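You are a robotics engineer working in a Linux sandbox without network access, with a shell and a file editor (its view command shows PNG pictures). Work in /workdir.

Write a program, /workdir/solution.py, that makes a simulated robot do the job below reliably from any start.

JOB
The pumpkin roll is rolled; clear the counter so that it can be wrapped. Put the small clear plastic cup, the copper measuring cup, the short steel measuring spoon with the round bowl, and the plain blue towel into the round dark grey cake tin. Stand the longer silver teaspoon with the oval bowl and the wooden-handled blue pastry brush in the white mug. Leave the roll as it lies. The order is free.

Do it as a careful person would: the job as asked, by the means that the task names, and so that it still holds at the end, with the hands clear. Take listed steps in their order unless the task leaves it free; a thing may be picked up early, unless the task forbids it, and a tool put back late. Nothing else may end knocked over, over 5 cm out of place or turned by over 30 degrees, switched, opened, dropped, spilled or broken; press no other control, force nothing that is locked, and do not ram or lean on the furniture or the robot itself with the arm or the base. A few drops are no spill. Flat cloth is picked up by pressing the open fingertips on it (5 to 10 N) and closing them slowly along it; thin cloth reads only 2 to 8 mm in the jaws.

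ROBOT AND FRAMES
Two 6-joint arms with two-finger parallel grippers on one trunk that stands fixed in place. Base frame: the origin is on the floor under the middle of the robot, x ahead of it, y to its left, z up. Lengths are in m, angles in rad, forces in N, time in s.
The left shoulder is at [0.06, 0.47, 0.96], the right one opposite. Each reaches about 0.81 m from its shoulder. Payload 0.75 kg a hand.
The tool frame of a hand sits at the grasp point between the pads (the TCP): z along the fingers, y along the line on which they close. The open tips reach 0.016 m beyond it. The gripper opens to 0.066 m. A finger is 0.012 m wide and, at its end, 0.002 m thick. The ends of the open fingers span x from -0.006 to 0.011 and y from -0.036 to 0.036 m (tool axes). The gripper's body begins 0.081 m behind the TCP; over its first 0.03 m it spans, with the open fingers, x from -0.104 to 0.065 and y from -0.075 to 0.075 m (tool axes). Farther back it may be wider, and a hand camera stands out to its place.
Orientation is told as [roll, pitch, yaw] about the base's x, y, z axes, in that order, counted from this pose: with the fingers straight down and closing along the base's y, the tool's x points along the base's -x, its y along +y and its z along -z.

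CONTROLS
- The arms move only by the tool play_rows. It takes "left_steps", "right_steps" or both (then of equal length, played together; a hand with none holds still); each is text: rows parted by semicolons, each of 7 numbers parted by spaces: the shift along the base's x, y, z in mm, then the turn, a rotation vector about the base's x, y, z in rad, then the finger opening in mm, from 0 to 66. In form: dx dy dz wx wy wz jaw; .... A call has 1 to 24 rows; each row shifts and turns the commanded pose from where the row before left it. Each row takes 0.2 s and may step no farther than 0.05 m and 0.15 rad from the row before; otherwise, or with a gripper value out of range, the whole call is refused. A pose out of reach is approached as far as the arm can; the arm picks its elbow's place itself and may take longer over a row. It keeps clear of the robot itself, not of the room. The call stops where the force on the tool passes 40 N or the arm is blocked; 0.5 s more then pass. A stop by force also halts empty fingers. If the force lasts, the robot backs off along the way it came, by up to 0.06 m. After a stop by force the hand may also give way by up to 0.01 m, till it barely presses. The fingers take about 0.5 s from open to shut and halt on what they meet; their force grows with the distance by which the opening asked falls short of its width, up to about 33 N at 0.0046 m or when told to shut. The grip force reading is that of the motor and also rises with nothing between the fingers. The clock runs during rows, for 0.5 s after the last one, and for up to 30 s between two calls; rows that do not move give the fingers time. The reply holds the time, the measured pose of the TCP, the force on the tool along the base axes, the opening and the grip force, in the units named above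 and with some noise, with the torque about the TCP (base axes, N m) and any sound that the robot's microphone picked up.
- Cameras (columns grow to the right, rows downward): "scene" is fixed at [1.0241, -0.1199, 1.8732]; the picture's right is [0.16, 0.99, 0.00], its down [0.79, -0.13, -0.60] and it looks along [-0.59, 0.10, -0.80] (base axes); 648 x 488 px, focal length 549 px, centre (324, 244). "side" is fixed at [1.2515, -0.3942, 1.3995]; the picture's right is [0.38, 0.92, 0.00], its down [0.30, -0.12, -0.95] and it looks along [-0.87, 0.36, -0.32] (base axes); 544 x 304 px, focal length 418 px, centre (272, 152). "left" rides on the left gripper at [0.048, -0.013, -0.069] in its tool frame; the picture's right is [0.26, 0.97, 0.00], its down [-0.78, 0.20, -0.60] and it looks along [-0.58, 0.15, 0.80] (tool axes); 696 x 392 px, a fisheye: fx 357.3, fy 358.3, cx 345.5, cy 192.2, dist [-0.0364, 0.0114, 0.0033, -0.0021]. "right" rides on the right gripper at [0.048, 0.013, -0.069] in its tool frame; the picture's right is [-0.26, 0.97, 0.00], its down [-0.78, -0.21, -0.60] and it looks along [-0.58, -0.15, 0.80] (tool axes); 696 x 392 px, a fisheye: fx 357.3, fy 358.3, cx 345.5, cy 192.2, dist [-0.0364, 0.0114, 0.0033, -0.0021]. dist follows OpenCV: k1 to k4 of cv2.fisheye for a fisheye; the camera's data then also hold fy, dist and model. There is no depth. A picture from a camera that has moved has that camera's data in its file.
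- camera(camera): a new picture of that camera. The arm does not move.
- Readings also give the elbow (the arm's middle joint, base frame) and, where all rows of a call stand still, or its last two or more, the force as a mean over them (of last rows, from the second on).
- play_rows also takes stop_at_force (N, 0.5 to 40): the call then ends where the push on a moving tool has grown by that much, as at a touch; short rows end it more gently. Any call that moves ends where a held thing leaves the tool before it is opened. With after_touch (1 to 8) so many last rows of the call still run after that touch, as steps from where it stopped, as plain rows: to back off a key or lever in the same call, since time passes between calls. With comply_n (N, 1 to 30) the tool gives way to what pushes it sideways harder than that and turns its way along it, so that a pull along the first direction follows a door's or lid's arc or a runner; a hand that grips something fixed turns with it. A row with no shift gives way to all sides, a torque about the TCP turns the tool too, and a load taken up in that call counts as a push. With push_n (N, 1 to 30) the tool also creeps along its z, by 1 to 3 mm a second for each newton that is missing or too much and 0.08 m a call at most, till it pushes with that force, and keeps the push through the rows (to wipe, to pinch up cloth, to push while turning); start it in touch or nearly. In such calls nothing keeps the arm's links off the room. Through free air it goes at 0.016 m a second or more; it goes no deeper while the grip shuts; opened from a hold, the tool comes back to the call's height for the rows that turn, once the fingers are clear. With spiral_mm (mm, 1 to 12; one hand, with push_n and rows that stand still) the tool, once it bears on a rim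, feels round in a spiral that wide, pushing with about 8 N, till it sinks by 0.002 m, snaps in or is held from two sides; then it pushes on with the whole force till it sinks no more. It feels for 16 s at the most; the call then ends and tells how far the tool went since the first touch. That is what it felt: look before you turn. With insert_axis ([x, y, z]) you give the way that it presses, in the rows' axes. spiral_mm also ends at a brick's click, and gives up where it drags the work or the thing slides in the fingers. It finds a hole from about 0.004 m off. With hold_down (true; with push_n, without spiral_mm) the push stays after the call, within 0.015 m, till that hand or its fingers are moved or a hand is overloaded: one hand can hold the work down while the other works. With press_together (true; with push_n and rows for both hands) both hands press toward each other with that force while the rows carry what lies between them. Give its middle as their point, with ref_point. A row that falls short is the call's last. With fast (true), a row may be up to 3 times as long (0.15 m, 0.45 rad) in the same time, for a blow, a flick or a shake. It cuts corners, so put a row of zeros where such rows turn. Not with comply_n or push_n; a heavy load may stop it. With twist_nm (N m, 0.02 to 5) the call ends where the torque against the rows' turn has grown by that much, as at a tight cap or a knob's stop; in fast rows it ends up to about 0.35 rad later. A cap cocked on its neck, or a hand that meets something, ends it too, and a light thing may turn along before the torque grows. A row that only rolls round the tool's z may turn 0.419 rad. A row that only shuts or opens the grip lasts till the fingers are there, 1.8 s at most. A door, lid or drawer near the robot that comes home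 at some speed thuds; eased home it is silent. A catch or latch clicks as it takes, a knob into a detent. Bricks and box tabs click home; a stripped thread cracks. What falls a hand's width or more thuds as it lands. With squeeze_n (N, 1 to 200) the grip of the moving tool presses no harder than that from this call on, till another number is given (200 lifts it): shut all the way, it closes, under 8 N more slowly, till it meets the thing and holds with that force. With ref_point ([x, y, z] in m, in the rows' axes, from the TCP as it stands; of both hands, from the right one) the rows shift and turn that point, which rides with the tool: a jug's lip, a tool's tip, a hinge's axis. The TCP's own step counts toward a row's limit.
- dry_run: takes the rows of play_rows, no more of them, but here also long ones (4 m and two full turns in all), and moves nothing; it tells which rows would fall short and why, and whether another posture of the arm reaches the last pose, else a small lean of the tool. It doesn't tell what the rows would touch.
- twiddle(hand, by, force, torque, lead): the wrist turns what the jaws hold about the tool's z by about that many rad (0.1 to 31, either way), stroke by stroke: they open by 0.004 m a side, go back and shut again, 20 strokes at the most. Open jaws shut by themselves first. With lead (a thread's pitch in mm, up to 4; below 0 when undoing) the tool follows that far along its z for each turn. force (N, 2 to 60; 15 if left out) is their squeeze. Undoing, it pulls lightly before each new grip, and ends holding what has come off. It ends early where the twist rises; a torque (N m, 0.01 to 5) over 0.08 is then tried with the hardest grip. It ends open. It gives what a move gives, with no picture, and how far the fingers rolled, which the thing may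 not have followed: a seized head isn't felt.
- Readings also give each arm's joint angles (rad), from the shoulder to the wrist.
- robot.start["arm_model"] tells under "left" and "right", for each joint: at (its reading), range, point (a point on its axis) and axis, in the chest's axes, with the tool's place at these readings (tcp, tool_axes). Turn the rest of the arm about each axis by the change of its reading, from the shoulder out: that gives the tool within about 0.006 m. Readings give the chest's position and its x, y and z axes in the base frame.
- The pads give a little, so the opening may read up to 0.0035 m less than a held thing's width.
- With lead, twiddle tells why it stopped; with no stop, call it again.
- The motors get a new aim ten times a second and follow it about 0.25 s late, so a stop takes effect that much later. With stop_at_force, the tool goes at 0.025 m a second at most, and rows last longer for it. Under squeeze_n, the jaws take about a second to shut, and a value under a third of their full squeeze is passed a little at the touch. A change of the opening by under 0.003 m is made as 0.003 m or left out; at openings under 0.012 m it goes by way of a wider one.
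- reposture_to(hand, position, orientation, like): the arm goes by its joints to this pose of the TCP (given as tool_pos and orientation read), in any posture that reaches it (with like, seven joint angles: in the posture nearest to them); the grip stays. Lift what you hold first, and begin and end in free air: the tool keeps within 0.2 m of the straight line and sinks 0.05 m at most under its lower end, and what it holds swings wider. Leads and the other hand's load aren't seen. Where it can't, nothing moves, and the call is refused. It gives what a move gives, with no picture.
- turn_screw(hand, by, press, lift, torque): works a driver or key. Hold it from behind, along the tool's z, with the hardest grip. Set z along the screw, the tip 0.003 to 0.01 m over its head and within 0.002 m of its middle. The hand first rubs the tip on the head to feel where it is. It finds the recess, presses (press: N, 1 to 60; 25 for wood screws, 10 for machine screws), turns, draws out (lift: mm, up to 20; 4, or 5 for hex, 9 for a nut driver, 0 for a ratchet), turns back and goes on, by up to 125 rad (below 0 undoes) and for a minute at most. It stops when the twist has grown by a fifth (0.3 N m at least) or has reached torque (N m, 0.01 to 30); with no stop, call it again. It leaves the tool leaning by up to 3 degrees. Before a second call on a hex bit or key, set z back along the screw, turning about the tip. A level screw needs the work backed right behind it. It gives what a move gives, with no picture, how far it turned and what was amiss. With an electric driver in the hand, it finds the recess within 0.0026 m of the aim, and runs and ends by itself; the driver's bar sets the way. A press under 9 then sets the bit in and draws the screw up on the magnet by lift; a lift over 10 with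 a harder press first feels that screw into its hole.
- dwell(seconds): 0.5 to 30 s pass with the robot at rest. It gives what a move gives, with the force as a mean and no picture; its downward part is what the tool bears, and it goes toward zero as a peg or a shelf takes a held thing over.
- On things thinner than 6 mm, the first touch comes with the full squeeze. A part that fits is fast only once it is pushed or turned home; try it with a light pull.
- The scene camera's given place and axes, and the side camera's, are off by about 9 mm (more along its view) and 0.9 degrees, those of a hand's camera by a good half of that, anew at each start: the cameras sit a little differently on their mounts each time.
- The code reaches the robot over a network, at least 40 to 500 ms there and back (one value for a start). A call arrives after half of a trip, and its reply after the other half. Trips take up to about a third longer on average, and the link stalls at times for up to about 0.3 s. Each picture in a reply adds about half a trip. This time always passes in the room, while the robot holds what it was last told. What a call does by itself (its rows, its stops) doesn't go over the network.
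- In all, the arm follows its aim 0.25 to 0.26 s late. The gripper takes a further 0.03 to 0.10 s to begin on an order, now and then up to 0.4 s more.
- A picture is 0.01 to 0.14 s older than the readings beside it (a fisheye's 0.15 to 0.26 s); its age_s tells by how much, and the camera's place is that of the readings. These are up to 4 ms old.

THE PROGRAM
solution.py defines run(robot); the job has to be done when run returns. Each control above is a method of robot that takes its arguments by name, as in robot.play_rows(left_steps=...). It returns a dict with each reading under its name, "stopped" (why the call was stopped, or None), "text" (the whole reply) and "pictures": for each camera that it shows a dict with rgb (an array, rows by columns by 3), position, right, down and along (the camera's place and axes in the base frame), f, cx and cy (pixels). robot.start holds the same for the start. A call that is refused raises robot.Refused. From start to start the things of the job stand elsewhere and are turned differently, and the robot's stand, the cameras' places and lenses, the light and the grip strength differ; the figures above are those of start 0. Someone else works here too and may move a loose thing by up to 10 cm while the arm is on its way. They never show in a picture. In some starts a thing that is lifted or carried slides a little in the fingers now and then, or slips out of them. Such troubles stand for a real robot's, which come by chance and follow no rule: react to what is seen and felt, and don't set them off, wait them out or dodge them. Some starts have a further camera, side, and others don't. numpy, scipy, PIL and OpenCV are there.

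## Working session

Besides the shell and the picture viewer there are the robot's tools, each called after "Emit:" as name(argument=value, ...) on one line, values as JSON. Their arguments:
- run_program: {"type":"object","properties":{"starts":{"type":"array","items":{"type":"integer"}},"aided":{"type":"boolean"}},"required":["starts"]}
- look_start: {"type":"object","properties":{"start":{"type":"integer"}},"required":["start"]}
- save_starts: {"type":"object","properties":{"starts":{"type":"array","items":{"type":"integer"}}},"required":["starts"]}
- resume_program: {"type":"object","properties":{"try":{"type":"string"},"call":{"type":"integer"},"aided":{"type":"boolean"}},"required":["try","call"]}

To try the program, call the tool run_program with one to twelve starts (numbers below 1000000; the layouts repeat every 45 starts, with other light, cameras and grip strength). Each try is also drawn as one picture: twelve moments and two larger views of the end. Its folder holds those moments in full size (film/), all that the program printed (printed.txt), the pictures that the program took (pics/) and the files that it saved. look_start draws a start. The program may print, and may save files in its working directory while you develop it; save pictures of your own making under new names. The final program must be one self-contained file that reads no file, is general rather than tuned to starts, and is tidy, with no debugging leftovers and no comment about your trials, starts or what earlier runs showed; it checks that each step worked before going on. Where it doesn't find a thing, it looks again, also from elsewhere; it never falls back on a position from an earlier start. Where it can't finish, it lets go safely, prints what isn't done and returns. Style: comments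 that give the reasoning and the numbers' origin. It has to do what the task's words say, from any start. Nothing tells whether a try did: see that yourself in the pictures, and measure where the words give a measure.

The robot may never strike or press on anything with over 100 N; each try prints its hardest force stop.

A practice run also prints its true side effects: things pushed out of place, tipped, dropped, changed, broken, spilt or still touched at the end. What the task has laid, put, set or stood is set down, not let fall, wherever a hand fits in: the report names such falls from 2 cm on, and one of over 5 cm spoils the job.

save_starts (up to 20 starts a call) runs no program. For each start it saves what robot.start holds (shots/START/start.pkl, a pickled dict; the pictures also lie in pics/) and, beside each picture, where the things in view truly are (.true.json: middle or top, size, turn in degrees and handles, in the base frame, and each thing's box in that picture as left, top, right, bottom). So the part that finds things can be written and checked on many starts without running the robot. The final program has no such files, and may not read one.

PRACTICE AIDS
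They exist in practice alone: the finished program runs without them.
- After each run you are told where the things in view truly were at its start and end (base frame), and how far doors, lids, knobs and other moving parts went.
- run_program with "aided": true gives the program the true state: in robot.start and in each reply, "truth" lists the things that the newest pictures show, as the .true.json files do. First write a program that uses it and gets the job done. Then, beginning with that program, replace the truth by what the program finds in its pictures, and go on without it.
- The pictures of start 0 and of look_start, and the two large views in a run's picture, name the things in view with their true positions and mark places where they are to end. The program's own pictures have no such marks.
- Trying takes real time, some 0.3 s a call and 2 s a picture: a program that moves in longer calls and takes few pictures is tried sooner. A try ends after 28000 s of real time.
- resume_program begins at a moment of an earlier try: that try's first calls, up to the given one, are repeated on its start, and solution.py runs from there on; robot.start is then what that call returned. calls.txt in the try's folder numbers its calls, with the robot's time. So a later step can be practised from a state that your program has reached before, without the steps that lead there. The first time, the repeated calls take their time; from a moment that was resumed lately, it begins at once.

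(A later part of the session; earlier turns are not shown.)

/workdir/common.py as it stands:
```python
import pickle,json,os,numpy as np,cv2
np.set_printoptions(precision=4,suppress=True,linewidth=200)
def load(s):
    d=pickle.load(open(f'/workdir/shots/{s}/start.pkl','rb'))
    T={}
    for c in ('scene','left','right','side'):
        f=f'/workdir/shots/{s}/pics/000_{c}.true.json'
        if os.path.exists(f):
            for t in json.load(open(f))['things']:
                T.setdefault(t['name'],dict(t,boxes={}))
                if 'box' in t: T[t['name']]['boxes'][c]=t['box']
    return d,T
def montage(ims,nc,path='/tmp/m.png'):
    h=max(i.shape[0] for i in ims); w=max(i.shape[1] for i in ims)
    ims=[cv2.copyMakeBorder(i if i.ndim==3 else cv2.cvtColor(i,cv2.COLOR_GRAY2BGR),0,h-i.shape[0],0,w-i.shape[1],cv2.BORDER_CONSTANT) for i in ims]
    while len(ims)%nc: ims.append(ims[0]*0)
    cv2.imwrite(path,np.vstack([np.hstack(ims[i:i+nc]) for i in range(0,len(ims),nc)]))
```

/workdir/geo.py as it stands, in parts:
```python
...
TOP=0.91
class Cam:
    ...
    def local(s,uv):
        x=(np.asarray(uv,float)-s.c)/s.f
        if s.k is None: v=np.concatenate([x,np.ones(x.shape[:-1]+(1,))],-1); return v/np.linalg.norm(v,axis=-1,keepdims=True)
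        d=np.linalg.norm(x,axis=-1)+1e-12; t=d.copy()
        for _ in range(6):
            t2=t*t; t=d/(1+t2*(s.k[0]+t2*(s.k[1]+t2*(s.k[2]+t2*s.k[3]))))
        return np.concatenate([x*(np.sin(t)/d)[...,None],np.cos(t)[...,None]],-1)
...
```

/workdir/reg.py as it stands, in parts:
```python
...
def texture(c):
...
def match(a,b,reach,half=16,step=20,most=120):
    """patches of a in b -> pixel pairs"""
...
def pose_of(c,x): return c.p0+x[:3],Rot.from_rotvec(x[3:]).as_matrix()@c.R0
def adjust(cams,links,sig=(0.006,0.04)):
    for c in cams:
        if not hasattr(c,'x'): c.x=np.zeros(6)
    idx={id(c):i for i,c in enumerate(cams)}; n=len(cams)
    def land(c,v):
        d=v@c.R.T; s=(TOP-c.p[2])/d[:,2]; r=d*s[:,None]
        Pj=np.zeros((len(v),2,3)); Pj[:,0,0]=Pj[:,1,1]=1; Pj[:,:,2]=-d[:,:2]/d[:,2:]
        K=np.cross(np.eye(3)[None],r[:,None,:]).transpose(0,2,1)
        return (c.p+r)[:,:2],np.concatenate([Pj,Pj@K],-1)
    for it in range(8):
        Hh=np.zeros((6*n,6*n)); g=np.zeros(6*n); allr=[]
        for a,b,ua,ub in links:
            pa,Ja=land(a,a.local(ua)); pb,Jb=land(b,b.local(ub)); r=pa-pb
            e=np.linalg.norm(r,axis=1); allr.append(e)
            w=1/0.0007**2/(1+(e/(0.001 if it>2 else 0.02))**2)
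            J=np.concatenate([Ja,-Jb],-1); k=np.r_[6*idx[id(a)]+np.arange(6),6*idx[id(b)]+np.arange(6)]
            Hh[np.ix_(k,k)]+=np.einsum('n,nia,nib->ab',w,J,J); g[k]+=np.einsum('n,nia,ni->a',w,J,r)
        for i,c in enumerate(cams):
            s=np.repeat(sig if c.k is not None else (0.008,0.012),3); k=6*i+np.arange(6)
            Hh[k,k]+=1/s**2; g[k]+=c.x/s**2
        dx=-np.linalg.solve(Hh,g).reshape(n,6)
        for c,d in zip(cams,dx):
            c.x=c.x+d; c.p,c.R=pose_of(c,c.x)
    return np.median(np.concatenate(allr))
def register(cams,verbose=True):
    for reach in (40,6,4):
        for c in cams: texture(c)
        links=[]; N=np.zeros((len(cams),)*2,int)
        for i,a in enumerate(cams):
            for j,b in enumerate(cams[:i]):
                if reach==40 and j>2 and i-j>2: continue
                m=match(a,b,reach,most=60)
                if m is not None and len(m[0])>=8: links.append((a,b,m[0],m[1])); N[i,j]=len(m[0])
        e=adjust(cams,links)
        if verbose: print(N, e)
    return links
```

Emit:
run_program(starts=[0,3,6,10,13,21], aided=true)

```text
start 0: the program ran to its end; ended at 166 s after 94 calls; force stops 0; side effects: none; picture: runs/004_start0/film.png
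truly, at the start (base frame, m): small clear cup middle [0.595, 0.117, 0.936], turned 132.0 degrees; cake tin middle [0.505, 0.3, 0.947], turned 90.0 degrees; copper measuring cup middle [0.618, 0.079, 0.925], turned 78.0 degrees; steel measuring spoon middle [0.5, 0.134, 0.917], turned 90.0 degrees; plain tea towel middle [0.519, 0.51, 0.912], its own corners [[0.621, 0.429, 0.91], [0.622, 0.435, 0.912], [0.614, 0.433, 0.914], [0.612, 0.431, 0.916]], 26% lying open; teaspoon middle [0.4, 0.08, 0.917], turned -180.0 degrees; mug middle [0.61, -0.032, 0.957], turned -171.0 degrees; pastry brush middle [0.43, 0.01, 0.916], turned 180.0 degrees; dial middle [0.56, -0.31, 0.958], turned to 0.0 degrees (shut 0.0, open 355.0); kitchen timer middle [0.56, -0.31, 0.927], turned 100.0 degrees; stand mixer speed dial middle [0.625, -0.667, 1.198], turned to 0.0 degrees (shut 0.0, open 120.0); kitchen scale middle [0.64, -0.46, 0.919], turned 90.0 degrees; left sink cover middle [0.62, 0.307, 0.903], turned 90.0 degrees
truly, at the end (base frame, m): small clear cup middle [0.595, 0.117, 0.936], turned 132.0 degrees; cake tin middle [0.505, 0.3, 0.947], turned 90.0 degrees; copper measuring cup middle [0.618, 0.079, 0.925], turned 78.0 degrees; steel measuring spoon middle [0.5, 0.134, 0.917], turned 90.0 degrees; plain tea towel middle [0.519, 0.51, 0.912], its own corners [[0.621, 0.429, 0.91], [0.622, 0.435, 0.912], [0.614, 0.433, 0.914], [0.612, 0.431, 0.916]], 26% lying open; teaspoon middle [0.4, 0.08, 0.917], turned -180.0 degrees; mug middle [0.61, -0.032, 0.957], turned -171.0 degrees; pastry brush middle [0.43, 0.01, 0.916], turned 180.0 degrees; dial middle [0.56, -0.31, 0.958], turned to 0.0 degrees (shut 0.0, open 355.0); kitchen timer middle [0.56, -0.31, 0.927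], turned 100.0 degrees; pumpkin roll middle [0.53, 0.681, 0.945]; kitchen scale middle [0.64, -0.46, 0.919], turned 90.0 degrees; stand mixer speed dial middle [0.625, -0.667, 1.198], turned to 0.0 degrees (shut 0.0, open 120.0); left sink cover middle [0.62, 0.307, 0.903], turned 90.0 degrees
truly, parts that move: dial turns from 0 (shut) to 355 (open) degrees: 0 at the start, 0 to 0 on the way, 0 at the end; stand mixer speed dial turns from 0 (shut) to 120 (open) degrees: 0 at the start, 0 to 0 on the way, 0 at the end; tap lever turns from 0 (shut) to 55 (open) degrees: 0 at the start, 0 to 0 on the way, 0 at the end; kitchen scale tare button slides from 0 (shut) to 2 (open) mm: -0 at the start, -0 to -0 on the way, -0 at the end
0.476, 1.2639]
right_tool_pos: [0.3952, -0.1272, 1.1189]
right_orientation: [-0.845, 0.155, 1.709]
right_force: [6.7, 15.7, 5.5]
right_mean force: [8.02, 15.75, 6.16]
right_ft_torque: [-0.15, 0.17, -0.29]
right_opening: 0.0661
right_grasp_force: 0.2
right_joint angles: [1.077, 0.099, 0.0, 1.48, -0.794, 1.197, -0.541]
right_elbow: [0.102, -0.392, 1.2532]
right joints allow a turn about the tool's z of: [3.491, -2.443]
chest position: [0.0001, 0.0, 0.96]
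chest axes: [[1.0, 0.0, 0.0], [0.0, 1.0, 0.0], [0.0, 0.0, 1.0]]
16 right dq [ 0.43 -0.2   0.44 -0.71 -0.37 -0.72] err [-0.     0.027 -0.006  0.016  0.002 -0.008]
time: 158.2
left_tool_pos: [0.2996, 0.422, 1.1727]
left_orientation: [-0.012, 0.007, 0.005]
left_force: [2.3, -0.9, 0.4]
left_mean force: [1.99, -0.33, 0.73]
left_ft_torque: [-0.01, -0.01, 0.0]
left_opening: 0.0661
left_grasp_force: 0.1
left_joint angles: [0.187, -0.309, 0.0, 1.51, 0.014, 1.946, 0.197]
left_elbow: [0.0261, 0.476, 1.2639]
right_tool_pos: [0.4363, -0.1239, 1.1313]
right_orientation: [-0.944, 0.771, 2.184]
right_force: [8.3, 15.6, 2.9]
right_mean force: [7.8, 15.22, 4.27]
right_ft_torque: [-0.03, 0.18, -0.34]
right_opening: 0.0661
right_grasp_force: 0.1
right_joint angles: [1.019, 0.063, 0.0, 1.642, -1.119, 0.885, -1.066]
right_elbow: [0.101, -0.403, 1.256]
right joints allow a turn about the tool's z of: [4.014, -1.92]
chest position: [0.0001, 0.0, 0.96]
chest axes: [[1.0, 0.0, 0.0], [0.0, 1.0, 0.0], [0.0, 0.0, 1.0]]
17 right dq [-0.06 -0.04  0.17 -0.34 -0.32 -0.51] err [ 0.002  0.031 -0.016  0.035  0.007 -0.025]
time: 165.5
left_tool_pos: [0.2995, 0.4221, 1.1728]
left_orientation: [-0.013, 0.005, 0.005]
left_force: [1.7, -0.8, 0.7]
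left_mean force: [1.69, -0.42, 0.49]
left_ft_torque: [0.0, 0.01, 0.0]
left_opening: 0.0661
left_grasp_force: 0.1
left_joint angles: [0.187, -0.309, 0.0, 1.51, 0.014, 1.946, 0.195]
left_elbow: [0.0261, 0.476, 1.2639]
right_tool_pos: [0.3028, -0.3984, 1.1649]
right_orientation: [-0.01, 0.019, 0.001]
right_force: [1.3, 0.6, -7.4]
right_mean force: [0.97, 0.74, -7.05]
right_ft_torque: [0.02, -0.32, -0.04]
right_opening: 0.0661
right_grasp_force: 0.0
right_joint angles: [0.29, -0.279, 0.0, 1.511, -0.005, 1.932, 0.284]
right_elbow: [0.0361, -0.477, 1.265]
right joints allow a turn about the tool's z of: [2.618, -3.316]
chest position: [0.0001, 0.0, 0.96]
chest axes: [[1.0, 0.0, 0.0], [0.0, 1.0, 0.0], [0.0, 0.0, 1.0]]
 right dq [-0.73 -0.33 -0.15  1.15  1.05  1.32] err [ 0.006  0.018  0.002 -0.005  0.002  0.   ]

start 3: the program ran to its end; ended at 196 s after 100 calls; force stops 0; side effects: none; picture: runs/004_start3/film.png
truly, at the start (base frame, m): small clear cup middle [0.545, 0.117, 0.936], turned 132.0 degrees; cake tin middle [0.455, 0.3, 0.947], turned 90.0 degrees; copper measuring cup middle [0.568, 0.079, 0.925], turned 78.0 degrees; steel measuring spoon middle [0.45, 0.134, 0.917], turned 90.0 degrees; plain tea towel middle [0.469, 0.51, 0.912], its own corners [[0.571, 0.429, 0.91], [0.572, 0.435, 0.912], [0.564, 0.433, 0.914], [0.562, 0.431, 0.916]], 26% lying open; teaspoon middle [0.359, 0.113, 0.917], turned -112.0 degrees; mug middle [0.572, -0.135, 0.957], turned -143.0 degrees; pastry brush middle [0.38, 0.01, 0.916], turned 180.0 degrees; dial middle [0.51, -0.31, 0.958], turned to 0.0 degrees (shut 0.0, open 355.0); stand mixer speed dial middle [0.575, -0.667, 1.198], turned to 0.0 degrees (shut 0.0, open 120.0); kitchen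 timer middle [0.51, -0.31, 0.927], turned 100.0 degrees; kitchen scale middle [0.59, -0.46, 0.919], turned 90.0 degrees; left sink cover middle [0.57, 0.307, 0.903], turned 90.0 degrees; stand mixer head middle [0.649, -0.74, 1.196], turned to -0.0 degrees (shut 0.0, open 50.0); kitchen scale tare button middle [0.676, -0.405, 0.929], slid to -0.0 (shut 0.0, open 0.002)
truly, at the end (base frame, m): small clear cup middle [0.545, 0.117, 0.936], turned 132.0 degrees; cake tin middle [0.455, 0.3, 0.947], turned 90.0 degrees; copper measuring cup middle [0.568, 0.079, 0.925], turned 78.0 degrees; steel measuring spoon middle [0.45, 0.134, 0.917], turned 90.0 degrees; plain tea towel middle [0.469, 0.51, 0.912], its own corners [[0.571, 0.429, 0.91], [0.572, 0.435, 0.912], [0.564, 0.433, 0.914], [0.562, 0.431, 0.916]], 26% lying open; teaspoon middle [0.359, 0.113, 0.917], turned -112.0 degrees; mug middle [0.572, -0.135, 0.957], turned -143.0 degrees; pastry brush middle [0.38, 0.01, 0.916], turned 180.0 degrees; dial middle [0.51, -0.31, 0.958], turned to 0.0 degrees (shut 0.0, open 355.0); kitchen timer middle [0.51, -0.31, 0.927], turned 100.0 degrees; kitchen scale middle [0.59, -0.46, 0.919], turned 90.0 degrees; stand mixer speed dial middle [0.575, -0.667, 1.198], turned to 0.0 degrees (shut 0.0, open 120.0); pumpkin roll middle [0.48, 0.681, 0.945]; left sink cover middle [0.57, 0.307, 0.903], turned 90.0 degrees; right sink cover middle [0.57, 0.603, 0.903], turned 90.0 degrees; kitchen scale tare button middle [0.676, -0.405, 0.929], slid to -0.0 (shut 0.0, open 0.002)
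truly, parts that move: dial turns from 0 (shut) to 355 (open) degrees: 0 at the start, 0 to 0 on the way, 0 at the end; stand mixer speed dial turns from 0 (shut) to 120 (open) degrees: 0 at the start, 0 to 0 on the way, 0 at the end; stand mixer head turns from 0 (shut) to 50 (open) degrees: -0 at the start, -0 to -0 on the way, -0 at the end; kitchen scale tare button slides from 0 (shut) to 2 (open) mm: -0 at the start, -0 to -0 on the way, -0 at the end
: [0.389, -0.0977, 1.141]
right_orientation: [0.344, 0.023, -0.222]
right_force: [-15.4, -15.5, -13.4]
right_mean force: [-15.05, -15.32, -12.94]
right_ft_torque: [-0.35, 0.18, -0.03]
right_opening: 0.0659
right_grasp_force: 0.1
right_joint angles: [0.764, 0.361, 0.0, 0.836, 0.206, 1.663, 1.037]
right_elbow: [0.177, -0.358, 1.2189]
right joints allow a turn about the tool's z of: [1.92, -4.014]
chest position: [-0.0001, 0.0, 0.9601]
chest axes: [[1.0, 0.0, 0.0], [0.0, 1.0, 0.0], [0.0, 0.0, 1.0]]
16 right dq [ 0.1   0.03 -0.19  0.1  -0.25 -0.17] err [ 0.002  0.001  0.008 -0.019  0.011  0.009]
time: 191.9
left_tool_pos: [0.2998, 0.4207, 1.1725]
left_orientation: [-0.014, 0.002, -0.002]
left_force: [1.2, -0.4, 0.0]
left_mean force: [1.21, -0.11, 0.39]
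left_ft_torque: [-0.01, -0.06, 0.02]
left_opening: 0.0659
left_grasp_force: 0.0
left_joint angles: [0.19, -0.311, 0.0, 1.513, 0.014, 1.941, 0.194]
left_elbow: [0.026, 0.477, 1.2639]
right_tool_pos: [0.3708, -0.0352, 1.1086]
right_orientation: [-0.332, -0.1, 1.692]
right_force: [-13.0, -22.4, -15.4]
right_mean force: [-12.71, -21.27, -13.0]
right_ft_torque: [0.15, -0.15, 0.02]
right_opening: 0.0659
right_grasp_force: 0.1
right_joint angles: [1.025, 0.499, 0.0, 0.726, -0.199, 1.632, -0.693]
right_elbow: [0.1623, -0.303, 1.1948]
right joints allow a turn about the tool's z of: [3.665, -2.269]
chest position: [-0.0001, 0.0, 0.9601]
chest axes: [[1.0, 0.0, 0.0], [0.0, 1.0, 0.0], [0.0, 0.0, 1.0]]
17 right dq [ 0.27  0.14 -0.12 -0.43 -0.02 -1.72] err [-0.004  0.     0.014  0.01  -0.003 -0.002]
time: 196.0
left_tool_pos: [0.2997, 0.4207, 1.1725]
left_orientation: [-0.014, 0.002, -0.002]
left_force: [0.9, -0.2, -0.8]
left_mean force: [0.94, -0.13, 0.05]
left_ft_torque: [0.01, 0.01, -0.02]
left_opening: 0.0659
left_grasp_force: 0.1
left_joint angles: [0.19, -0.311, 0.0, 1.513, 0.014, 1.941, 0.194]
left_elbow: [0.026, 0.477, 1.2639]
right_tool_pos: [0.3043, -0.3983, 1.1683]
right_orientation: [-0.007, 0.0, 0.005]
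right_force: [10.6, 4.3, 8.8]
right_mean force: [10.5, 4.08, 8.89]
right_ft_torque: [0.03, -0.37, 0.02]
right_opening: 0.0659
right_grasp_force: 0.1
right_joint angles: [0.29, -0.283, 0.0, 1.503, -0.007, 1.925, 0.281]
right_elbow: [0.0349, -0.478, 1.265]
right joints allow a turn about the tool's z of: [2.618, -3.316]
chest position: [-0.0001, 0.0, 0.9601]
chest axes: [[1.0, 0.0, 0.0], [0.0, 1.0, 0.0], [0.0, 0.0, 1.0]]
 right dq [-0.75 -0.8   0.8   0.21  0.29  0.97] err [ 0.006  0.014 -0.006 -0.007 -0.005 -0.003]

start 6: the program ran to its end; ended at 179 s after 98 calls; force stops 0; side effects: none; picture: runs/004_start6/film.png
truly, at the start (base frame, m): small clear cup middle [0.595, 0.018, 0.936], turned 132.0 degrees; cake tin middle [0.505, 0.2, 0.947], turned 90.0 degrees; copper measuring cup middle [0.618, -0.021, 0.925], turned 78.0 degrees; steel measuring spoon middle [0.5, 0.034, 0.917], turned 90.0 degrees; plain tea towel middle [0.519, 0.41, 0.912], its own corners [[0.621, 0.329, 0.91], [0.622, 0.335, 0.912], [0.614, 0.334, 0.914], [0.612, 0.331, 0.916]], 26% lying open; teaspoon middle [0.44, -0.041, 0.917], turned -177.0 degrees; mug middle [0.654, -0.218, 0.957], turned -66.0 degrees; pastry brush middle [0.43, -0.09, 0.916], turned -180.0 degrees; pumpkin roll middle [0.53, 0.582, 0.945]; steel handled bowl middle [0.478, 0.751, 0.984], turned -110.0 degrees; right sink cover middle [0.619, 0.503, 0.903], turned 90.0 degrees
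truly, at the end (base frame, m): small clear cup middle [0.595, 0.018, 0.936], turned 132.0 degrees; cake tin middle [0.505, 0.2, 0.947], turned 90.0 degrees; copper measuring cup middle [0.618, -0.021, 0.925], turned 78.0 degrees; steel measuring spoon middle [0.5, 0.034, 0.917], turned 90.0 degrees; plain tea towel middle [0.519, 0.41, 0.912], its own corners [[0.621, 0.329, 0.91], [0.622, 0.335, 0.912], [0.614, 0.334, 0.914], [0.612, 0.331, 0.916]], 26% lying open; teaspoon middle [0.44, -0.041, 0.917], turned -177.0 degrees; mug middle [0.654, -0.218, 0.957], turned -66.0 degrees; pastry brush middle [0.43, -0.09, 0.916], turned -180.0 degrees; dial middle [0.56, -0.41, 0.958], turned to 0.0 degrees (shut 0.0, open 355.0); kitchen timer middle [0.56, -0.41, 0.927], turned 100.0 degrees; pumpkin roll middle [0.53, 0.582, 0.945]; right sink cover middle [0.619, 0.503, 0.903], turned 90.0 degrees; steel handled bowl middle [0.478, 0.751, 0.984], turned -110.0 degrees; kitchen scale middle [0.64, -0.56, 0.919], turned 90.0 degrees
truly, parts that move: dial turns from 0 (shut) to 355 (open) degrees: 0 at the start, 0 to 0 on the way, 0 at the end; tap lever turns from 0 (shut) to 55 (open) degrees: 0 at the start, 0 to 0 on the way, 0 at the end; kitchen scale tare button slides from 0 (shut) to 2 (open) mm: -0 at the start, -0 to -0 on the way, -0 at the end
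right_tool_pos: [0.4034, -0.0975, 1.1093]
right_orientation: [-0.305, 0.298, 2.328]
right_force: [-11.5, -18.4, -12.3]
right_mean force: [-11.86, -18.64, -12.04]
right_ft_torque: [0.3, -0.04, 0.12]
right_opening: 0.0661
right_grasp_force: 0.1
right_joint angles: [0.958, 0.368, 0.0, 0.956, -0.344, 1.562, -1.457]
right_elbow: [0.1539, -0.3358, 1.218]
right joints allow a turn about the tool's z of: [4.363, -1.571]
chest position: [-0.0, -0.0001, 0.96]
chest axes: [[1.0, 0.0, 0.0], [0.0, 1.0, 0.0], [0.0, 0.0, 1.0]]
16 right dq [ 0.09  0.14 -0.19 -0.13  0.02 -2.31] err [-0.009  0.007 -0.022  0.018  0.041 -0.011]
time: 171.4
left_tool_pos: [0.3005, 0.4182, 1.17]
left_orientation: [0.002, 0.0, 0.002]
left_force: [1.2, -0.2, 1.3]
left_mean force: [1.01, -0.11, 0.38]
left_ft_torque: [0.01, -0.02, 0.01]
left_opening: 0.0661
left_grasp_force: 0.0
left_joint angles: [0.213, -0.309, 0.0, 1.518, -0.002, 1.934, 0.213]
left_elbow: [0.0258, 0.4769, 1.2639]
right_tool_pos: [0.469, -0.3017, 1.1537]
right_orientation: [-0.087, 0.342, -2.99]
right_force: [16.6, 8.5, 10.9]
right_mean force: [17.58, 8.14, 10.94]
right_ft_torque: [-0.09, 0.03, -0.05]
right_opening: 0.0661
right_grasp_force: 0.0
right_joint angles: [0.387, 0.089, 0.0, 1.185, 0.007, 1.513, -2.92]
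right_elbow: [0.14, -0.4371, 1.253]
right joints allow a turn about the tool's z of: [5.934, 0.0]
chest position: [-0.0, -0.0001, 0.96]
chest axes: [[1.0, 0.0, 0.0], [0.0, 1.0, 0.0], [0.0, 0.0, 1.0]]
17 right dq [-0.59 -0.32  0.25  0.39 -0.06 -1.49] err [ 0.009  0.049 -0.048 -0.019  0.047  0.015]
time: 178.8
left_tool_pos: [0.3004, 0.4182, 1.1701]
left_orientation: [0.002, 0.0, 0.002]
left_force: [0.9, -1.5, -0.7]
left_mean force: [0.66, -0.35, 0.71]
left_ft_torque: [-0.06, 0.01, 0.03]
left_opening: 0.0661
left_grasp_force: 0.1
left_joint angles: [0.213, -0.309, 0.0, 1.518, -0.002, 1.934, 0.213]
left_elbow: [0.0258, 0.4769, 1.2639]
right_tool_pos: [0.3038, -0.4014, 1.1699]
right_orientation: [0.014, 0.01, 0.007]
right_force: [11.7, 4.1, 8.7]
right_mean force: [11.92, 4.62, 9.45]
right_ft_torque: [0.13, -0.24, 0.07]
right_opening: 0.0661
right_grasp_force: 0.1
right_joint angles: [0.262, -0.283, 0.0, 1.496, 0.017, 1.936, 0.26]
right_elbow: [0.0341, -0.477, 1.2651]
right joints allow a turn about the tool's z of: [2.793, -3.316]
chest position: [-0.0, -0.0001, 0.96]
chest axes: [[1.0, 0.0, 0.0], [0.0, 1.0, 0.0], [0.0, 0.0, 1.0]]
 right dq [-0.09 -0.34  0.28 -0.03  0.46  3.22] err [-0.022  0.014 -0.013  0.017  0.006 -0.024]

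start 10: the program ran to its end; ended at 172 s after 95 calls; force stops 0; side effects: none; picture: runs/004_start10/film.png
truly, at the start (base frame, m): small clear cup middle [0.645, 0.117, 0.936], turned 132.0 degrees; cake tin middle [0.555, 0.3, 0.947], turned 90.0 degrees; copper measuring cup middle [0.668, 0.079, 0.925], turned 78.0 degrees; steel measuring spoon middle [0.55, 0.134, 0.917], turned 90.0 degrees; plain tea towel middle [0.569, 0.51, 0.912], its own corners [[0.671, 0.429, 0.91], [0.672, 0.435, 0.912], [0.664, 0.433, 0.914], [0.662, 0.431, 0.916]], 26% lying open; teaspoon middle [0.456, 0.112, 0.917], turned -81.0 degrees; mug middle [0.646, -0.129, 0.957], turned -153.0 degrees; pastry brush middle [0.48, 0.01, 0.916], turned 180.0 degrees; dial middle [0.61, -0.31, 0.958], turned to 0.0 degrees (shut 0.0, open 355.0); kitchen timer middle [0.61, -0.31, 0.927], turned 100.0 degrees; stand mixer speed dial middle [0.675, -0.667, 1.198], turned to 0.0 degrees (shut 0.0, open 120.0)
truly, at the end (base frame, m): small clear cup middle [0.645, 0.117, 0.936], turned 132.0 degrees; cake tin middle [0.555, 0.3, 0.947], turned 90.0 degrees; copper measuring cup middle [0.668, 0.079, 0.925], turned 78.0 degrees; steel measuring spoon middle [0.55, 0.134, 0.917], turned 90.0 degrees; plain tea towel middle [0.569, 0.51, 0.912], its own corners [[0.671, 0.429, 0.91], [0.672, 0.435, 0.912], [0.664, 0.433, 0.914], [0.662, 0.431, 0.916]], 26% lying open; teaspoon middle [0.456, 0.112, 0.917], turned -81.0 degrees; mug middle [0.646, -0.129, 0.957], turned -153.0 degrees; pastry brush middle [0.48, 0.01, 0.916], turned 180.0 degrees; dial middle [0.61, -0.31, 0.958], turned to 0.0 degrees (shut 0.0, open 355.0); kitchen timer middle [0.61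, -0.31, 0.927], turned 100.0 degrees; pumpkin roll middle [0.58, 0.681, 0.945]
truly, parts that move: dial turns from 0 (shut) to 355 (open) degrees: 0 at the start, 0 to 0 on the way, 0 at the end; stand mixer speed dial turns from 0 (shut) to 120 (open) degrees: 0 at the start, 0 to 0 on the way, 0 at the end; tap lever turns from 0 (shut) to 55 (open) degrees: 0 at the start, 0 to 0 on the way, 0 at the end; kitchen scale tare button slides from 0 (shut) to 2 (open) mm: -0 at the start, -0 to -0 on the way, -0 at the end
261, 0.4771, 1.264]
right_tool_pos: [0.5667, -0.198, 1.1059]
right_orientation: [0.665, 0.077, -0.55]
right_force: [7.3, 3.7, 7.6]
right_mean force: [6.11, 2.15, 7.7]
right_ft_torque: [-0.32, 0.26, 0.17]
right_opening: 0.066
right_grasp_force: 0.0
right_joint angles: [0.34, 0.459, 0.0, 0.911, 0.471, 1.29, 0.895]
right_elbow: [0.2351, -0.408, 1.203]
right joints allow a turn about the tool's z of: [2.094, -3.84]
chest position: [0.0, -0.0001, 0.9599]
chest axes: [[1.0, 0.0, 0.0], [0.0, 1.0, 0.0], [0.0, 0.0, 1.0]]
16 right dq [-0.41  0.02  0.33  0.4  -0.64  1.17] err [ 0.005  0.006 -0.002 -0.018 -0.002  0.007]
time: 166.8
left_tool_pos: [0.2996, 0.421, 1.173]
left_orientation: [-0.009, 0.006, 0.0]
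left_force: [0.7, -0.5, 0.7]
left_mean force: [0.89, -0.12, 0.06]
left_ft_torque: [-0.01, -0.02, 0.01]
left_opening: 0.066
left_grasp_force: 0.0
left_joint angles: [0.194, -0.309, 0.0, 1.508, 0.01, 1.946, 0.197]
left_elbow: [0.0261, 0.4771, 1.264]
right_tool_pos: [0.495, -0.0996, 1.1498]
right_orientation: [0.517, 0.911, -1.379]
right_force: [18.7, 9.1, 8.0]
right_mean force: [18.72, 9.4, 7.58]
right_ft_torque: [-0.26, 0.2, 0.26]
right_opening: 0.066
right_grasp_force: 0.0
right_joint angles: [0.536, 0.223, 0.0, 1.292, 0.702, 0.843, 1.911]
right_elbow: [0.1668, -0.4059, 1.239]
right joints allow a turn about the tool's z of: [1.047, -4.887]
chest position: [0.0, -0.0001, 0.9599]
chest axes: [[1.0, 0.0, 0.0], [0.0, 1.0, 0.0], [0.0, 0.0, 1.0]]
17 right dq [ 0.2  -0.27  0.4   0.24 -0.47  1.  ] err [-0.001  0.043 -0.019 -0.029  0.023  0.025]
time: 172.0
left_tool_pos: [0.2996, 0.421, 1.1731]
left_orientation: [-0.009, 0.006, 0.0]
left_force: [1.8, -0.3, -0.3]
left_mean force: [0.73, -0.11, 0.33]
left_ft_torque: [-0.03, 0.01, 0.0]
left_opening: 0.066
left_grasp_force: 0.0
left_joint angles: [0.194, -0.309, 0.0, 1.508, 0.01, 1.946, 0.197]
left_elbow: [0.0261, 0.4771, 1.264]
right_tool_pos: [0.3048, -0.3963, 1.1687]
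right_orientation: [-0.005, 0.007, -0.005]
right_force: [11.3, 5.6, 10.4]
right_mean force: [11.01, 4.85, 9.62]
right_ft_torque: [0.18, -0.27, 0.01]
right_opening: 0.066
right_grasp_force: 0.1
right_joint angles: [0.295, -0.276, 0.0, 1.494, -0.002, 1.932, 0.298]
right_elbow: [0.0371, -0.4769, 1.2651]
right joints allow a turn about the tool's z of: [2.618, -3.316]
chest position: [0.0, -0.0001, 0.9599]
chest axes: [[1.0, 0.0, 0.0], [0.0, 1.0, 0.0], [0.0, 0.0, 1.0]]
 right dq [-0.25 -0.48  0.2  -0.73  1.11 -1.6 ] err [ 0.011  0.021 -0.015 -0.002  0.002  0.014]

start 13: the program ran to its end; ended at 175 s after 96 calls; force stops 0; side effects: none; picture: runs/004_start13/film.png
truly, at the start (base frame, m): small clear cup middle [0.595, 0.068, 0.936], turned 132.0 degrees; cake tin middle [0.505, 0.25, 0.947], turned 90.0 degrees; copper measuring cup middle [0.618, 0.029, 0.925], turned 78.0 degrees; steel measuring spoon middle [0.5, 0.084, 0.917], turned 90.0 degrees; plain tea towel middle [0.519, 0.46, 0.912], its own corners [[0.621, 0.379, 0.91], [0.622, 0.385, 0.912], [0.614, 0.384, 0.914], [0.612, 0.381, 0.916]], 26% lying open; teaspoon middle [0.4, 0.03, 0.917], turned -180.0 degrees; mug middle [0.665, -0.164, 0.957], turned -17.0 degrees; pastry brush middle [0.43, -0.04, 0.916], turned -180.0 degrees
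truly, at the end (base frame, m): small clear cup middle [0.595, 0.068, 0.936], turned 132.0 degrees; cake tin middle [0.505, 0.25, 0.947], turned 90.0 degrees; copper measuring cup middle [0.618, 0.029, 0.925], turned 78.0 degrees; steel measuring spoon middle [0.5, 0.084, 0.917], turned 90.0 degrees; plain tea towel middle [0.519, 0.46, 0.912], its own corners [[0.621, 0.379, 0.91], [0.622, 0.385, 0.912], [0.614, 0.384, 0.914], [0.612, 0.381, 0.916]], 26% lying open; teaspoon middle [0.4, 0.03, 0.917], turned -180.0 degrees; mug middle [0.665, -0.164, 0.957], turned -17.0 degrees; pastry brush middle [0.43, -0.04, 0.916], turned -180.0 degrees; dial middle [0.56, -0.36, 0.958], turned to 0.0 degrees (shut 0.0, open 355.0); kitchen timer middle [0.56, -0.36, 0.927], turned 100.0 degrees; pumpkin roll middle [0.53, 0.632, 0.945]; right sink cover middle [0.619, 0.553, 0.903], turned 90.0 degrees; kitchen scale middle [0.64, -0.51, 0.919], turned 90.0 degrees; left sink cover middle [0.619, 0.257, 0.903], turned 90.0 degrees
truly, parts that move: dial turns from 0 (shut) to 355 (open) degrees: 0 at the start, 0 to 0 on the way, 0 at the end; kitchen scale tare button slides from 0 (shut) to 2 (open) mm: -0 at the start, -0 to -0 on the way, -0 at the end
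639]
right_tool_pos: [0.5127, -0.2238, 1.0968]
right_orientation: [0.19, 0.147, -1.023]
right_force: [-25.2, -11.7, -15.9]
right_mean force: [-24.47, -12.15, -15.34]
right_ft_torque: [0.27, -0.29, -0.01]
right_opening: 0.0659
right_grasp_force: 0.1
right_joint angles: [0.435, 0.499, 0.0, 0.747, 0.168, 1.719, 1.51]
right_elbow: [0.238, -0.388, 1.1948]
right joints allow a turn about the tool's z of: [1.396, -4.538]
chest position: [-0.0001, 0.0, 0.96]
chest axes: [[1.0, 0.0, 0.0], [0.0, 1.0, 0.0], [0.0, 0.0, 1.0]]
16 right dq [ 0.12  0.19 -0.4   0.02  0.2   1.88] err [-0.002 -0.007  0.01  -0.008  0.    -0.004]
time: 170.8
left_tool_pos: [0.3007, 0.4225, 1.1741]
left_orientation: [-0.014, 0.009, 0.0]
left_force: [1.7, -0.1, 0.8]
left_mean force: [1.4, -0.32, 0.69]
left_ft_torque: [-0.01, 0.02, 0.01]
left_opening: 0.0659
left_grasp_force: 0.0
left_joint angles: [0.182, -0.302, 0.0, 1.499, 0.017, 1.951, 0.187]
left_elbow: [0.0279, 0.476, 1.2639]
right_tool_pos: [0.4045, -0.1595, 1.146]
right_orientation: [0.864, 0.55, -0.726]
right_force: [14.7, 5.1, 6.4]
right_mean force: [14.16, 6.2, 6.53]
right_ft_torque: [-0.28, 0.2, 0.29]
right_opening: 0.0659
right_grasp_force: 0.0
right_joint angles: [0.476, -0.093, 0.0, 1.689, 0.833, 0.927, 1.157]
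right_elbow: [0.0881, -0.4559, 1.2642]
right joints allow a turn about the tool's z of: [1.92, -4.189]
chest position: [-0.0001, 0.0, 0.96]
chest axes: [[1.0, 0.0, 0.0], [0.0, 1.0, 0.0], [0.0, 0.0, 1.0]]
17 right dq [ 0.04 -0.62  0.94  0.66 -0.78 -0.36] err [-0.005  0.016  0.009 -0.007 -0.014  0.006]
time: 175.0
left_tool_pos: [0.3007, 0.4225, 1.1742]
left_orientation: [-0.014, 0.009, 0.0]
left_force: [1.1, -0.3, 1.1]
left_mean force: [1.31, -0.49, 0.54]
left_ft_torque: [0.0, 0.01, -0.01]
left_opening: 0.0659
left_grasp_force: 0.1
left_joint angles: [0.182, -0.304, 0.0, 1.499, 0.017, 1.951, 0.187]
left_elbow: [0.0279, 0.476, 1.2639]
right_tool_pos: [0.2999, -0.4003, 1.169]
right_orientation: [0.01, 0.019, -0.004]
right_force: [-3.3, 0.0, -10.5]
right_mean force: [-1.22, 0.86, -10.0]
right_ft_torque: [0.17, -0.31, -0.03]
right_opening: 0.0659
right_grasp_force: 0.1
right_joint angles: [0.271, -0.29, 0.0, 1.506, 0.016, 1.941, 0.279]
right_elbow: [0.032, -0.4781, 1.2651]
right joints allow a turn about the tool's z of: [2.793, -3.316]
chest position: [-0.0001, 0.0, 0.96]
chest axes: [[1.0, 0.0, 0.0], [0.0, 1.0, 0.0], [0.0, 0.0, 1.0]]
 right dq [-0.2  -0.19 -0.17 -0.84  0.99 -0.87] err [-0.013  0.007 -0.003  0.016  0.011 -0.005]

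start 21: the program ran to its end; ended at 186 s after 100 calls; force stops 0; side effects: none; picture: runs/004_start21/film.png
truly, at the start (base frame, m): small clear cup middle [0.695, 0.017, 0.936], turned 132.0 degrees; cake tin middle [0.605, 0.2, 0.947], turned 90.0 degrees; copper measuring cup middle [0.718, -0.021, 0.925], turned 78.0 degrees; steel measuring spoon middle [0.6, 0.034, 0.917], turned 90.0 degrees; plain tea towel middle [0.619, 0.41, 0.912], its own corners [[0.721, 0.329, 0.91], [0.722, 0.335, 0.912], [0.714, 0.333, 0.914], [0.712, 0.331, 0.916]], 26% lying open; teaspoon middle [0.458, 0.035, 0.917], turned 90.0 degrees; mug middle [0.721, -0.184, 0.957], turned 121.0 degrees; pastry brush middle [0.53, -0.09, 0.916], turned 180.0 degrees; pumpkin roll middle [0.63, 0.581, 0.945]
truly, at the end (base frame, m): small clear cup middle [0.695, 0.017, 0.936], turned 132.0 degrees; cake tin middle [0.605, 0.2, 0.947], turned 90.0 degrees; copper measuring cup middle [0.718, -0.021, 0.925], turned 78.0 degrees; steel measuring spoon middle [0.6, 0.034, 0.917], turned 90.0 degrees; plain tea towel middle [0.619, 0.41, 0.912], its own corners [[0.721, 0.329, 0.91], [0.722, 0.335, 0.912], [0.714, 0.333, 0.914], [0.712, 0.331, 0.916]], 26% lying open; teaspoon middle [0.458, 0.035, 0.917], turned 90.0 degrees; mug middle [0.721, -0.184, 0.957], turned 121.0 degrees; pastry brush middle [0.53, -0.09, 0.916], turned 180.0 degrees; dial middle [0.66, -0.41, 0.958], turned to 0.0 degrees (shut 0.0, open 355.0); pumpkin roll middle [0.63, 0.581, 0.945]; kitchen timer middle [0.66, -0.41, 0.927], turned 100.0 degrees
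truly, parts that move: dial turns from 0 (shut) to 355 (open) degrees: 0 at the start, 0 to 0 on the way, 0 at the end; kitchen scale tare button slides from 0 (shut) to 2 (open) mm: -0 at the start, -0 to -0 on the way, -0 at the end
right_tool_pos: [0.5061, -0.0993, 1.1413]
right_orientation: [-0.669, 0.258, 2.245]
right_force: [2.8, 1.3, 7.9]
right_mean force: [2.27, 1.69, 7.11]
right_ft_torque: [-0.18, 0.44, -0.14]
right_opening: 0.066
right_grasp_force: 0.1
right_joint angles: [0.787, 0.391, 0.0, 0.918, -0.295, 1.185, -1.529]
right_elbow: [0.1801, -0.3499, 1.2151]
right joints allow a turn about the tool's z of: [4.538, -1.396]
chest position: [-0.0001, -0.0001, 0.9601]
chest axes: [[1.0, 0.0, 0.0], [0.0, 1.0, 0.0], [0.0, 0.0, 1.0]]
16 right dq [ 0.41  0.14  0.07 -0.53 -0.68 -0.99] err [-0.006  0.014 -0.048  0.019  0.062 -0.018]
time: 182.4
left_tool_pos: [0.301, 0.4204, 1.17]
left_orientation: [0.004, 0.009, 0.002]
left_force: [0.3, -0.3, 0.5]
left_mean force: [0.98, -0.45, 0.57]
left_ft_torque: [0.02, -0.02, -0.01]
left_opening: 0.066
left_grasp_force: 0.2
left_joint angles: [0.202, -0.304, 0.0, 1.515, 0.0, 1.941, 0.204]
left_elbow: [0.0281, 0.477, 1.2641]
right_tool_pos: [0.5136, -0.1046, 1.0469]
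right_orientation: [0.595, -0.168, -0.586]
right_force: [9.7, 9.1, -1.2]
right_mean force: [9.64, 8.71, -0.54]
right_ft_torque: [0.09, -0.34, -0.02]
right_opening: 0.066
right_grasp_force: 0.1
right_joint angles: [0.661, 0.384, 0.0, 1.208, 0.059, 0.939, 1.176]
right_elbow: [0.1921, -0.367, 1.2159]
right joints allow a turn about the tool's z of: [1.745, -4.189]
chest position: [-0.0001, -0.0001, 0.9601]
chest axes: [[1.0, 0.0, 0.0], [0.0, 1.0, 0.0], [0.0, 0.0, 1.0]]
17 right dq [-0.13 -0.02  0.23  0.38 -0.18  2.69] err [-0.001  0.023  0.015 -0.003 -0.006 -0.005]
time: 186.1
left_tool_pos: [0.3009, 0.4204, 1.17]
left_orientation: [0.002, 0.009, 0.002]
left_force: [0.6, 0.5, -0.3]
left_mean force: [1.08, 0.26, 0.42]
left_ft_torque: [-0.03, 0.04, 0.02]
left_opening: 0.066
left_grasp_force: 0.1
left_joint angles: [0.202, -0.304, 0.0, 1.515, 0.0, 1.941, 0.204]
left_elbow: [0.0281, 0.477, 1.2641]
right_tool_pos: [0.3032, -0.4022, 1.1703]
right_orientation: [0.009, 0.009, -0.002]
right_force: [9.8, 4.2, 7.1]
right_mean force: [10.39, 3.88, 7.55]
right_ft_torque: [0.2, -0.42, -0.02]
right_opening: 0.066
right_grasp_force: 0.1
right_joint angles: [0.264, -0.284, 0.0, 1.497, 0.012, 1.936, 0.269]
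right_elbow: [0.0342, -0.477, 1.2651]
right joints allow a turn about the tool's z of: [2.793, -3.316]
chest position: [-0.0001, -0.0001, 0.9601]
chest axes: [[1.0, 0.0, 0.0], [0.0, 1.0, 0.0], [0.0, 0.0, 1.0]]
 right dq [-0.38 -0.66  0.32 -0.06  0.99 -0.9 ] err [-0.02   0.013 -0.012  0.012  0.006 -0.015]
```

```bash
cd /workdir; python3 - <<'E'
import re
s=open('reg.py').read()
a=s.index('def adjust'); b=s.index('def register')
s=s[:a]+'''def skew(r): return np.cross(np.eye(3)[None],r[:,None,:]).transpose(0,2,1)
def link_terms(a,b,va,vb):
    """angular transfer error of a's rays in b; jacobian wrt (pa,wa,pb,wb)"""
    d=va@a.R.T; r=d*((TOP-a.p[2])/d[:,2])[:,None]
    Pj=np.eye(3)[None]-(d/d[:,2:])[:,:,None]*np.array([0,0,1.])
    e=a.p+r-b.p; L=np.linalg.norm(e,axis=1)[:,None]; u=e/L
    N=(np.eye(3)[None]-u[:,:,None]*u[:,None,:])/L[:,:,None]
    o=vb@b.R.T
    return u-o,np.concatenate([N@Pj,N@Pj@skew(r),-N,-skew(o)],-1),L[:,0]
def adjust(cams,links,sig=(0.006,0.04),its=8):
    for c in cams:
        if not hasattr(c,'x'): c.x=np.zeros(6)
    idx={id(c):i for i,c in enumerate(cams)}; n=len(cams)
    links=[(a,b,a.local(ua),b.local(ub)) for a,b,ua,ub in links]
    for it in range(its):
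        Hh=np.zeros((6*n,6*n)); g=np.zeros(6*n); allr=[]
        for a,b,va,vb in links:
            if a.k is None: a,b,va,vb=b,a,vb,va
            r,J,L=link_terms(a,b,va,vb)
            e=np.linalg.norm(r,axis=1)*L; allr.append(e)
            w=(L/0.0005)**2/(1+(e/(0.0007 if it>2 else 0.02))**2)
            k=np.r_[6*idx[id(a)]+np.arange(6),6*idx[id(b)]+np.arange(6)]
            Jw=(J*w[:,None,None]).reshape(-1,12)
            Hh[np.ix_(k,k)]+=Jw.T@J.reshape(-1,12); g[k]+=Jw.T@r.ravel()
        for i,c in enumerate(cams):
            s=np.repeat(sig if c.k is not None else (0.008,0.012),3); k=6*i+np.arange(6)
            Hh[k,k]+=1/s**2; g[k]+=c.x/s**2
        dx=-np.linalg.solve(Hh,g).reshape(n,6)
        for c,d in zip(cams,dx):
            c.x=c.x+d; c.p,c.R=pose_of(c,c.x)
    return np.median(np.concatenate(allr))
def register(cams,verbose=True):
    for reach in (40,40,5):
        for c in cams: texture(c)
        links=[]; N=np.zeros((len(cams),)*2,int)
        small=[c.m[::8,::8] for c in cams]
        for i,a in enumerate(cams):
            ov=np.array([(small[i]*s).sum() if j!=i else 0 for j,s in enumerate(small)])
            for j in set([0]+list(np.argsort(-ov)[:3 if reach==40 else 5])):
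                if j==i: continue
                b=cams[j]
                m=match(a,b,reach,most=40)
                if m is not None and len(m[0])>=8: links.append((a,b,m[0],m[1])); N[i,j]=len(m[0])
        e=adjust(cams,links)
        if verbose: print(N.sum(0)+N.sum(1), e)
    for c,n in zip(cams,N.sum(0)+N.sum(1)): c.n=n
    return links
'''
open('reg.py','w').write(s)
E
cat > doreg.py <<'E'
from common import *
from reg import *
import sys
for run in sys.argv[1:]:
    D=pickle.load(open(f'runs/{run}/log.pkl','rb')); L=D['log']
    Ls=[l for l in L if l['cam'] in('left','right')]
    cams=[Cam(L[-1]['reply']['pictures']['scene'])]+[Cam(l['reply']['pictures'][l['cam']]) for l in Ls]
    links=register(cams,False)
    idx={id(c):i for i,c in enumerate(cams)}
    pickle.dump(dict(poses=[(c.p,c.R,c.p0,c.R0,c.n) for c in cams],links=[(idx[id(a)],idx[id(b)],ua,ub) for a,b,ua,ub in links]),open(f'runs/{run}/reg.pkl','wb'))
    print(run,[c.n for c in cams][:],(cams[0].x[:3]*1000).round(1),np.degrees(cams[0].x[3:]).round(2))
E
time (python3 doreg.py 004_start0 004_start3 004_start6 & python3 doreg.py 004_start10 004_start13 004_start21; wait) | sed 's/np.int64//g'
```

```text
004_start0 [(1138), (154), (290), (140), (390), (81), (149), (90), (234), (71), (429), (115), (19), (353), (325), (547), (325), (395), (162), (206), (214), (549), (110), (221), (112), (287), (216), (338), (397), (434), (140), (242), (244), (97), (314), (222), (592)] [ -2.2   3.7 -24.2] [ 0.78 -0.24 -0.07]
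004_start3 [(1136), (493), (217), (700), (408), (164), (290), (445), (274), (155), (398), (144), (210), (270), (155), (232), (377), (297), (427), (279), (137), (163), (199), (223), (201), (231), (151), (284), (338), (166), (119), (185), (204), (349), (169), (385), (255)] [-7.9 -4.4  1.9] [-0.59 -1.01  0.74]
004_start6 [(1245), (194), (248), (294), (490), (104), (122), (515), (241), (165), (268), (210), (392), (318), (406), (266), (595), (272), (278), (668), (164), (474), (430), (282), (188), (134), (368), (152), (317), (167), (146), (536), (275), (164), (243), (245), (202)] [-10.   -7.6   6.3] [ 0.35  0.7  -1.03]
004_start10 [(1147), (383), (501), (356), (667), (269), (143), (513), (297), (362), (394), (258), (189), (253), (224), (170), (369), (497), (304), (189), (159), (142), (258), (198), (388), (184), (239), (151), (293), (186), (432), (116), (134), (386), (680), (131), (198)] [-3.5 -2.7  4.7] [-0.16 -0.87  0.29]
004_start13 [(1100), (166), (163), (168), (501), (289), (154), (209), (417), (290), (171), (175), (130), (447), (434), (123), (357), (166), (194), (221), (458), (144), (308), (596), (293), (183), (231), (481), (191), (242), (230), (394), (291), (249), (223), (180), (733)] [-14.   -0.9 -10.7] [ 0.22 -0.51  0.01]
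004_start21 [(1320), (295), (220), (323), (174), (401), (550), (178), (154), (133), (313), (303), (330), (354), (340), (455), (399), (277), (179), (172), (256), (721), (127), (219), (272), (224), (200), (229), (493), (185), (344), (213), (223), (280), (776), (161), (191)] [-0.3  7.7 -4.5] [ 0.15 -1.03  0.34]
real	0m49.862s
user	1m34.495s
sys	0m3.231s
```

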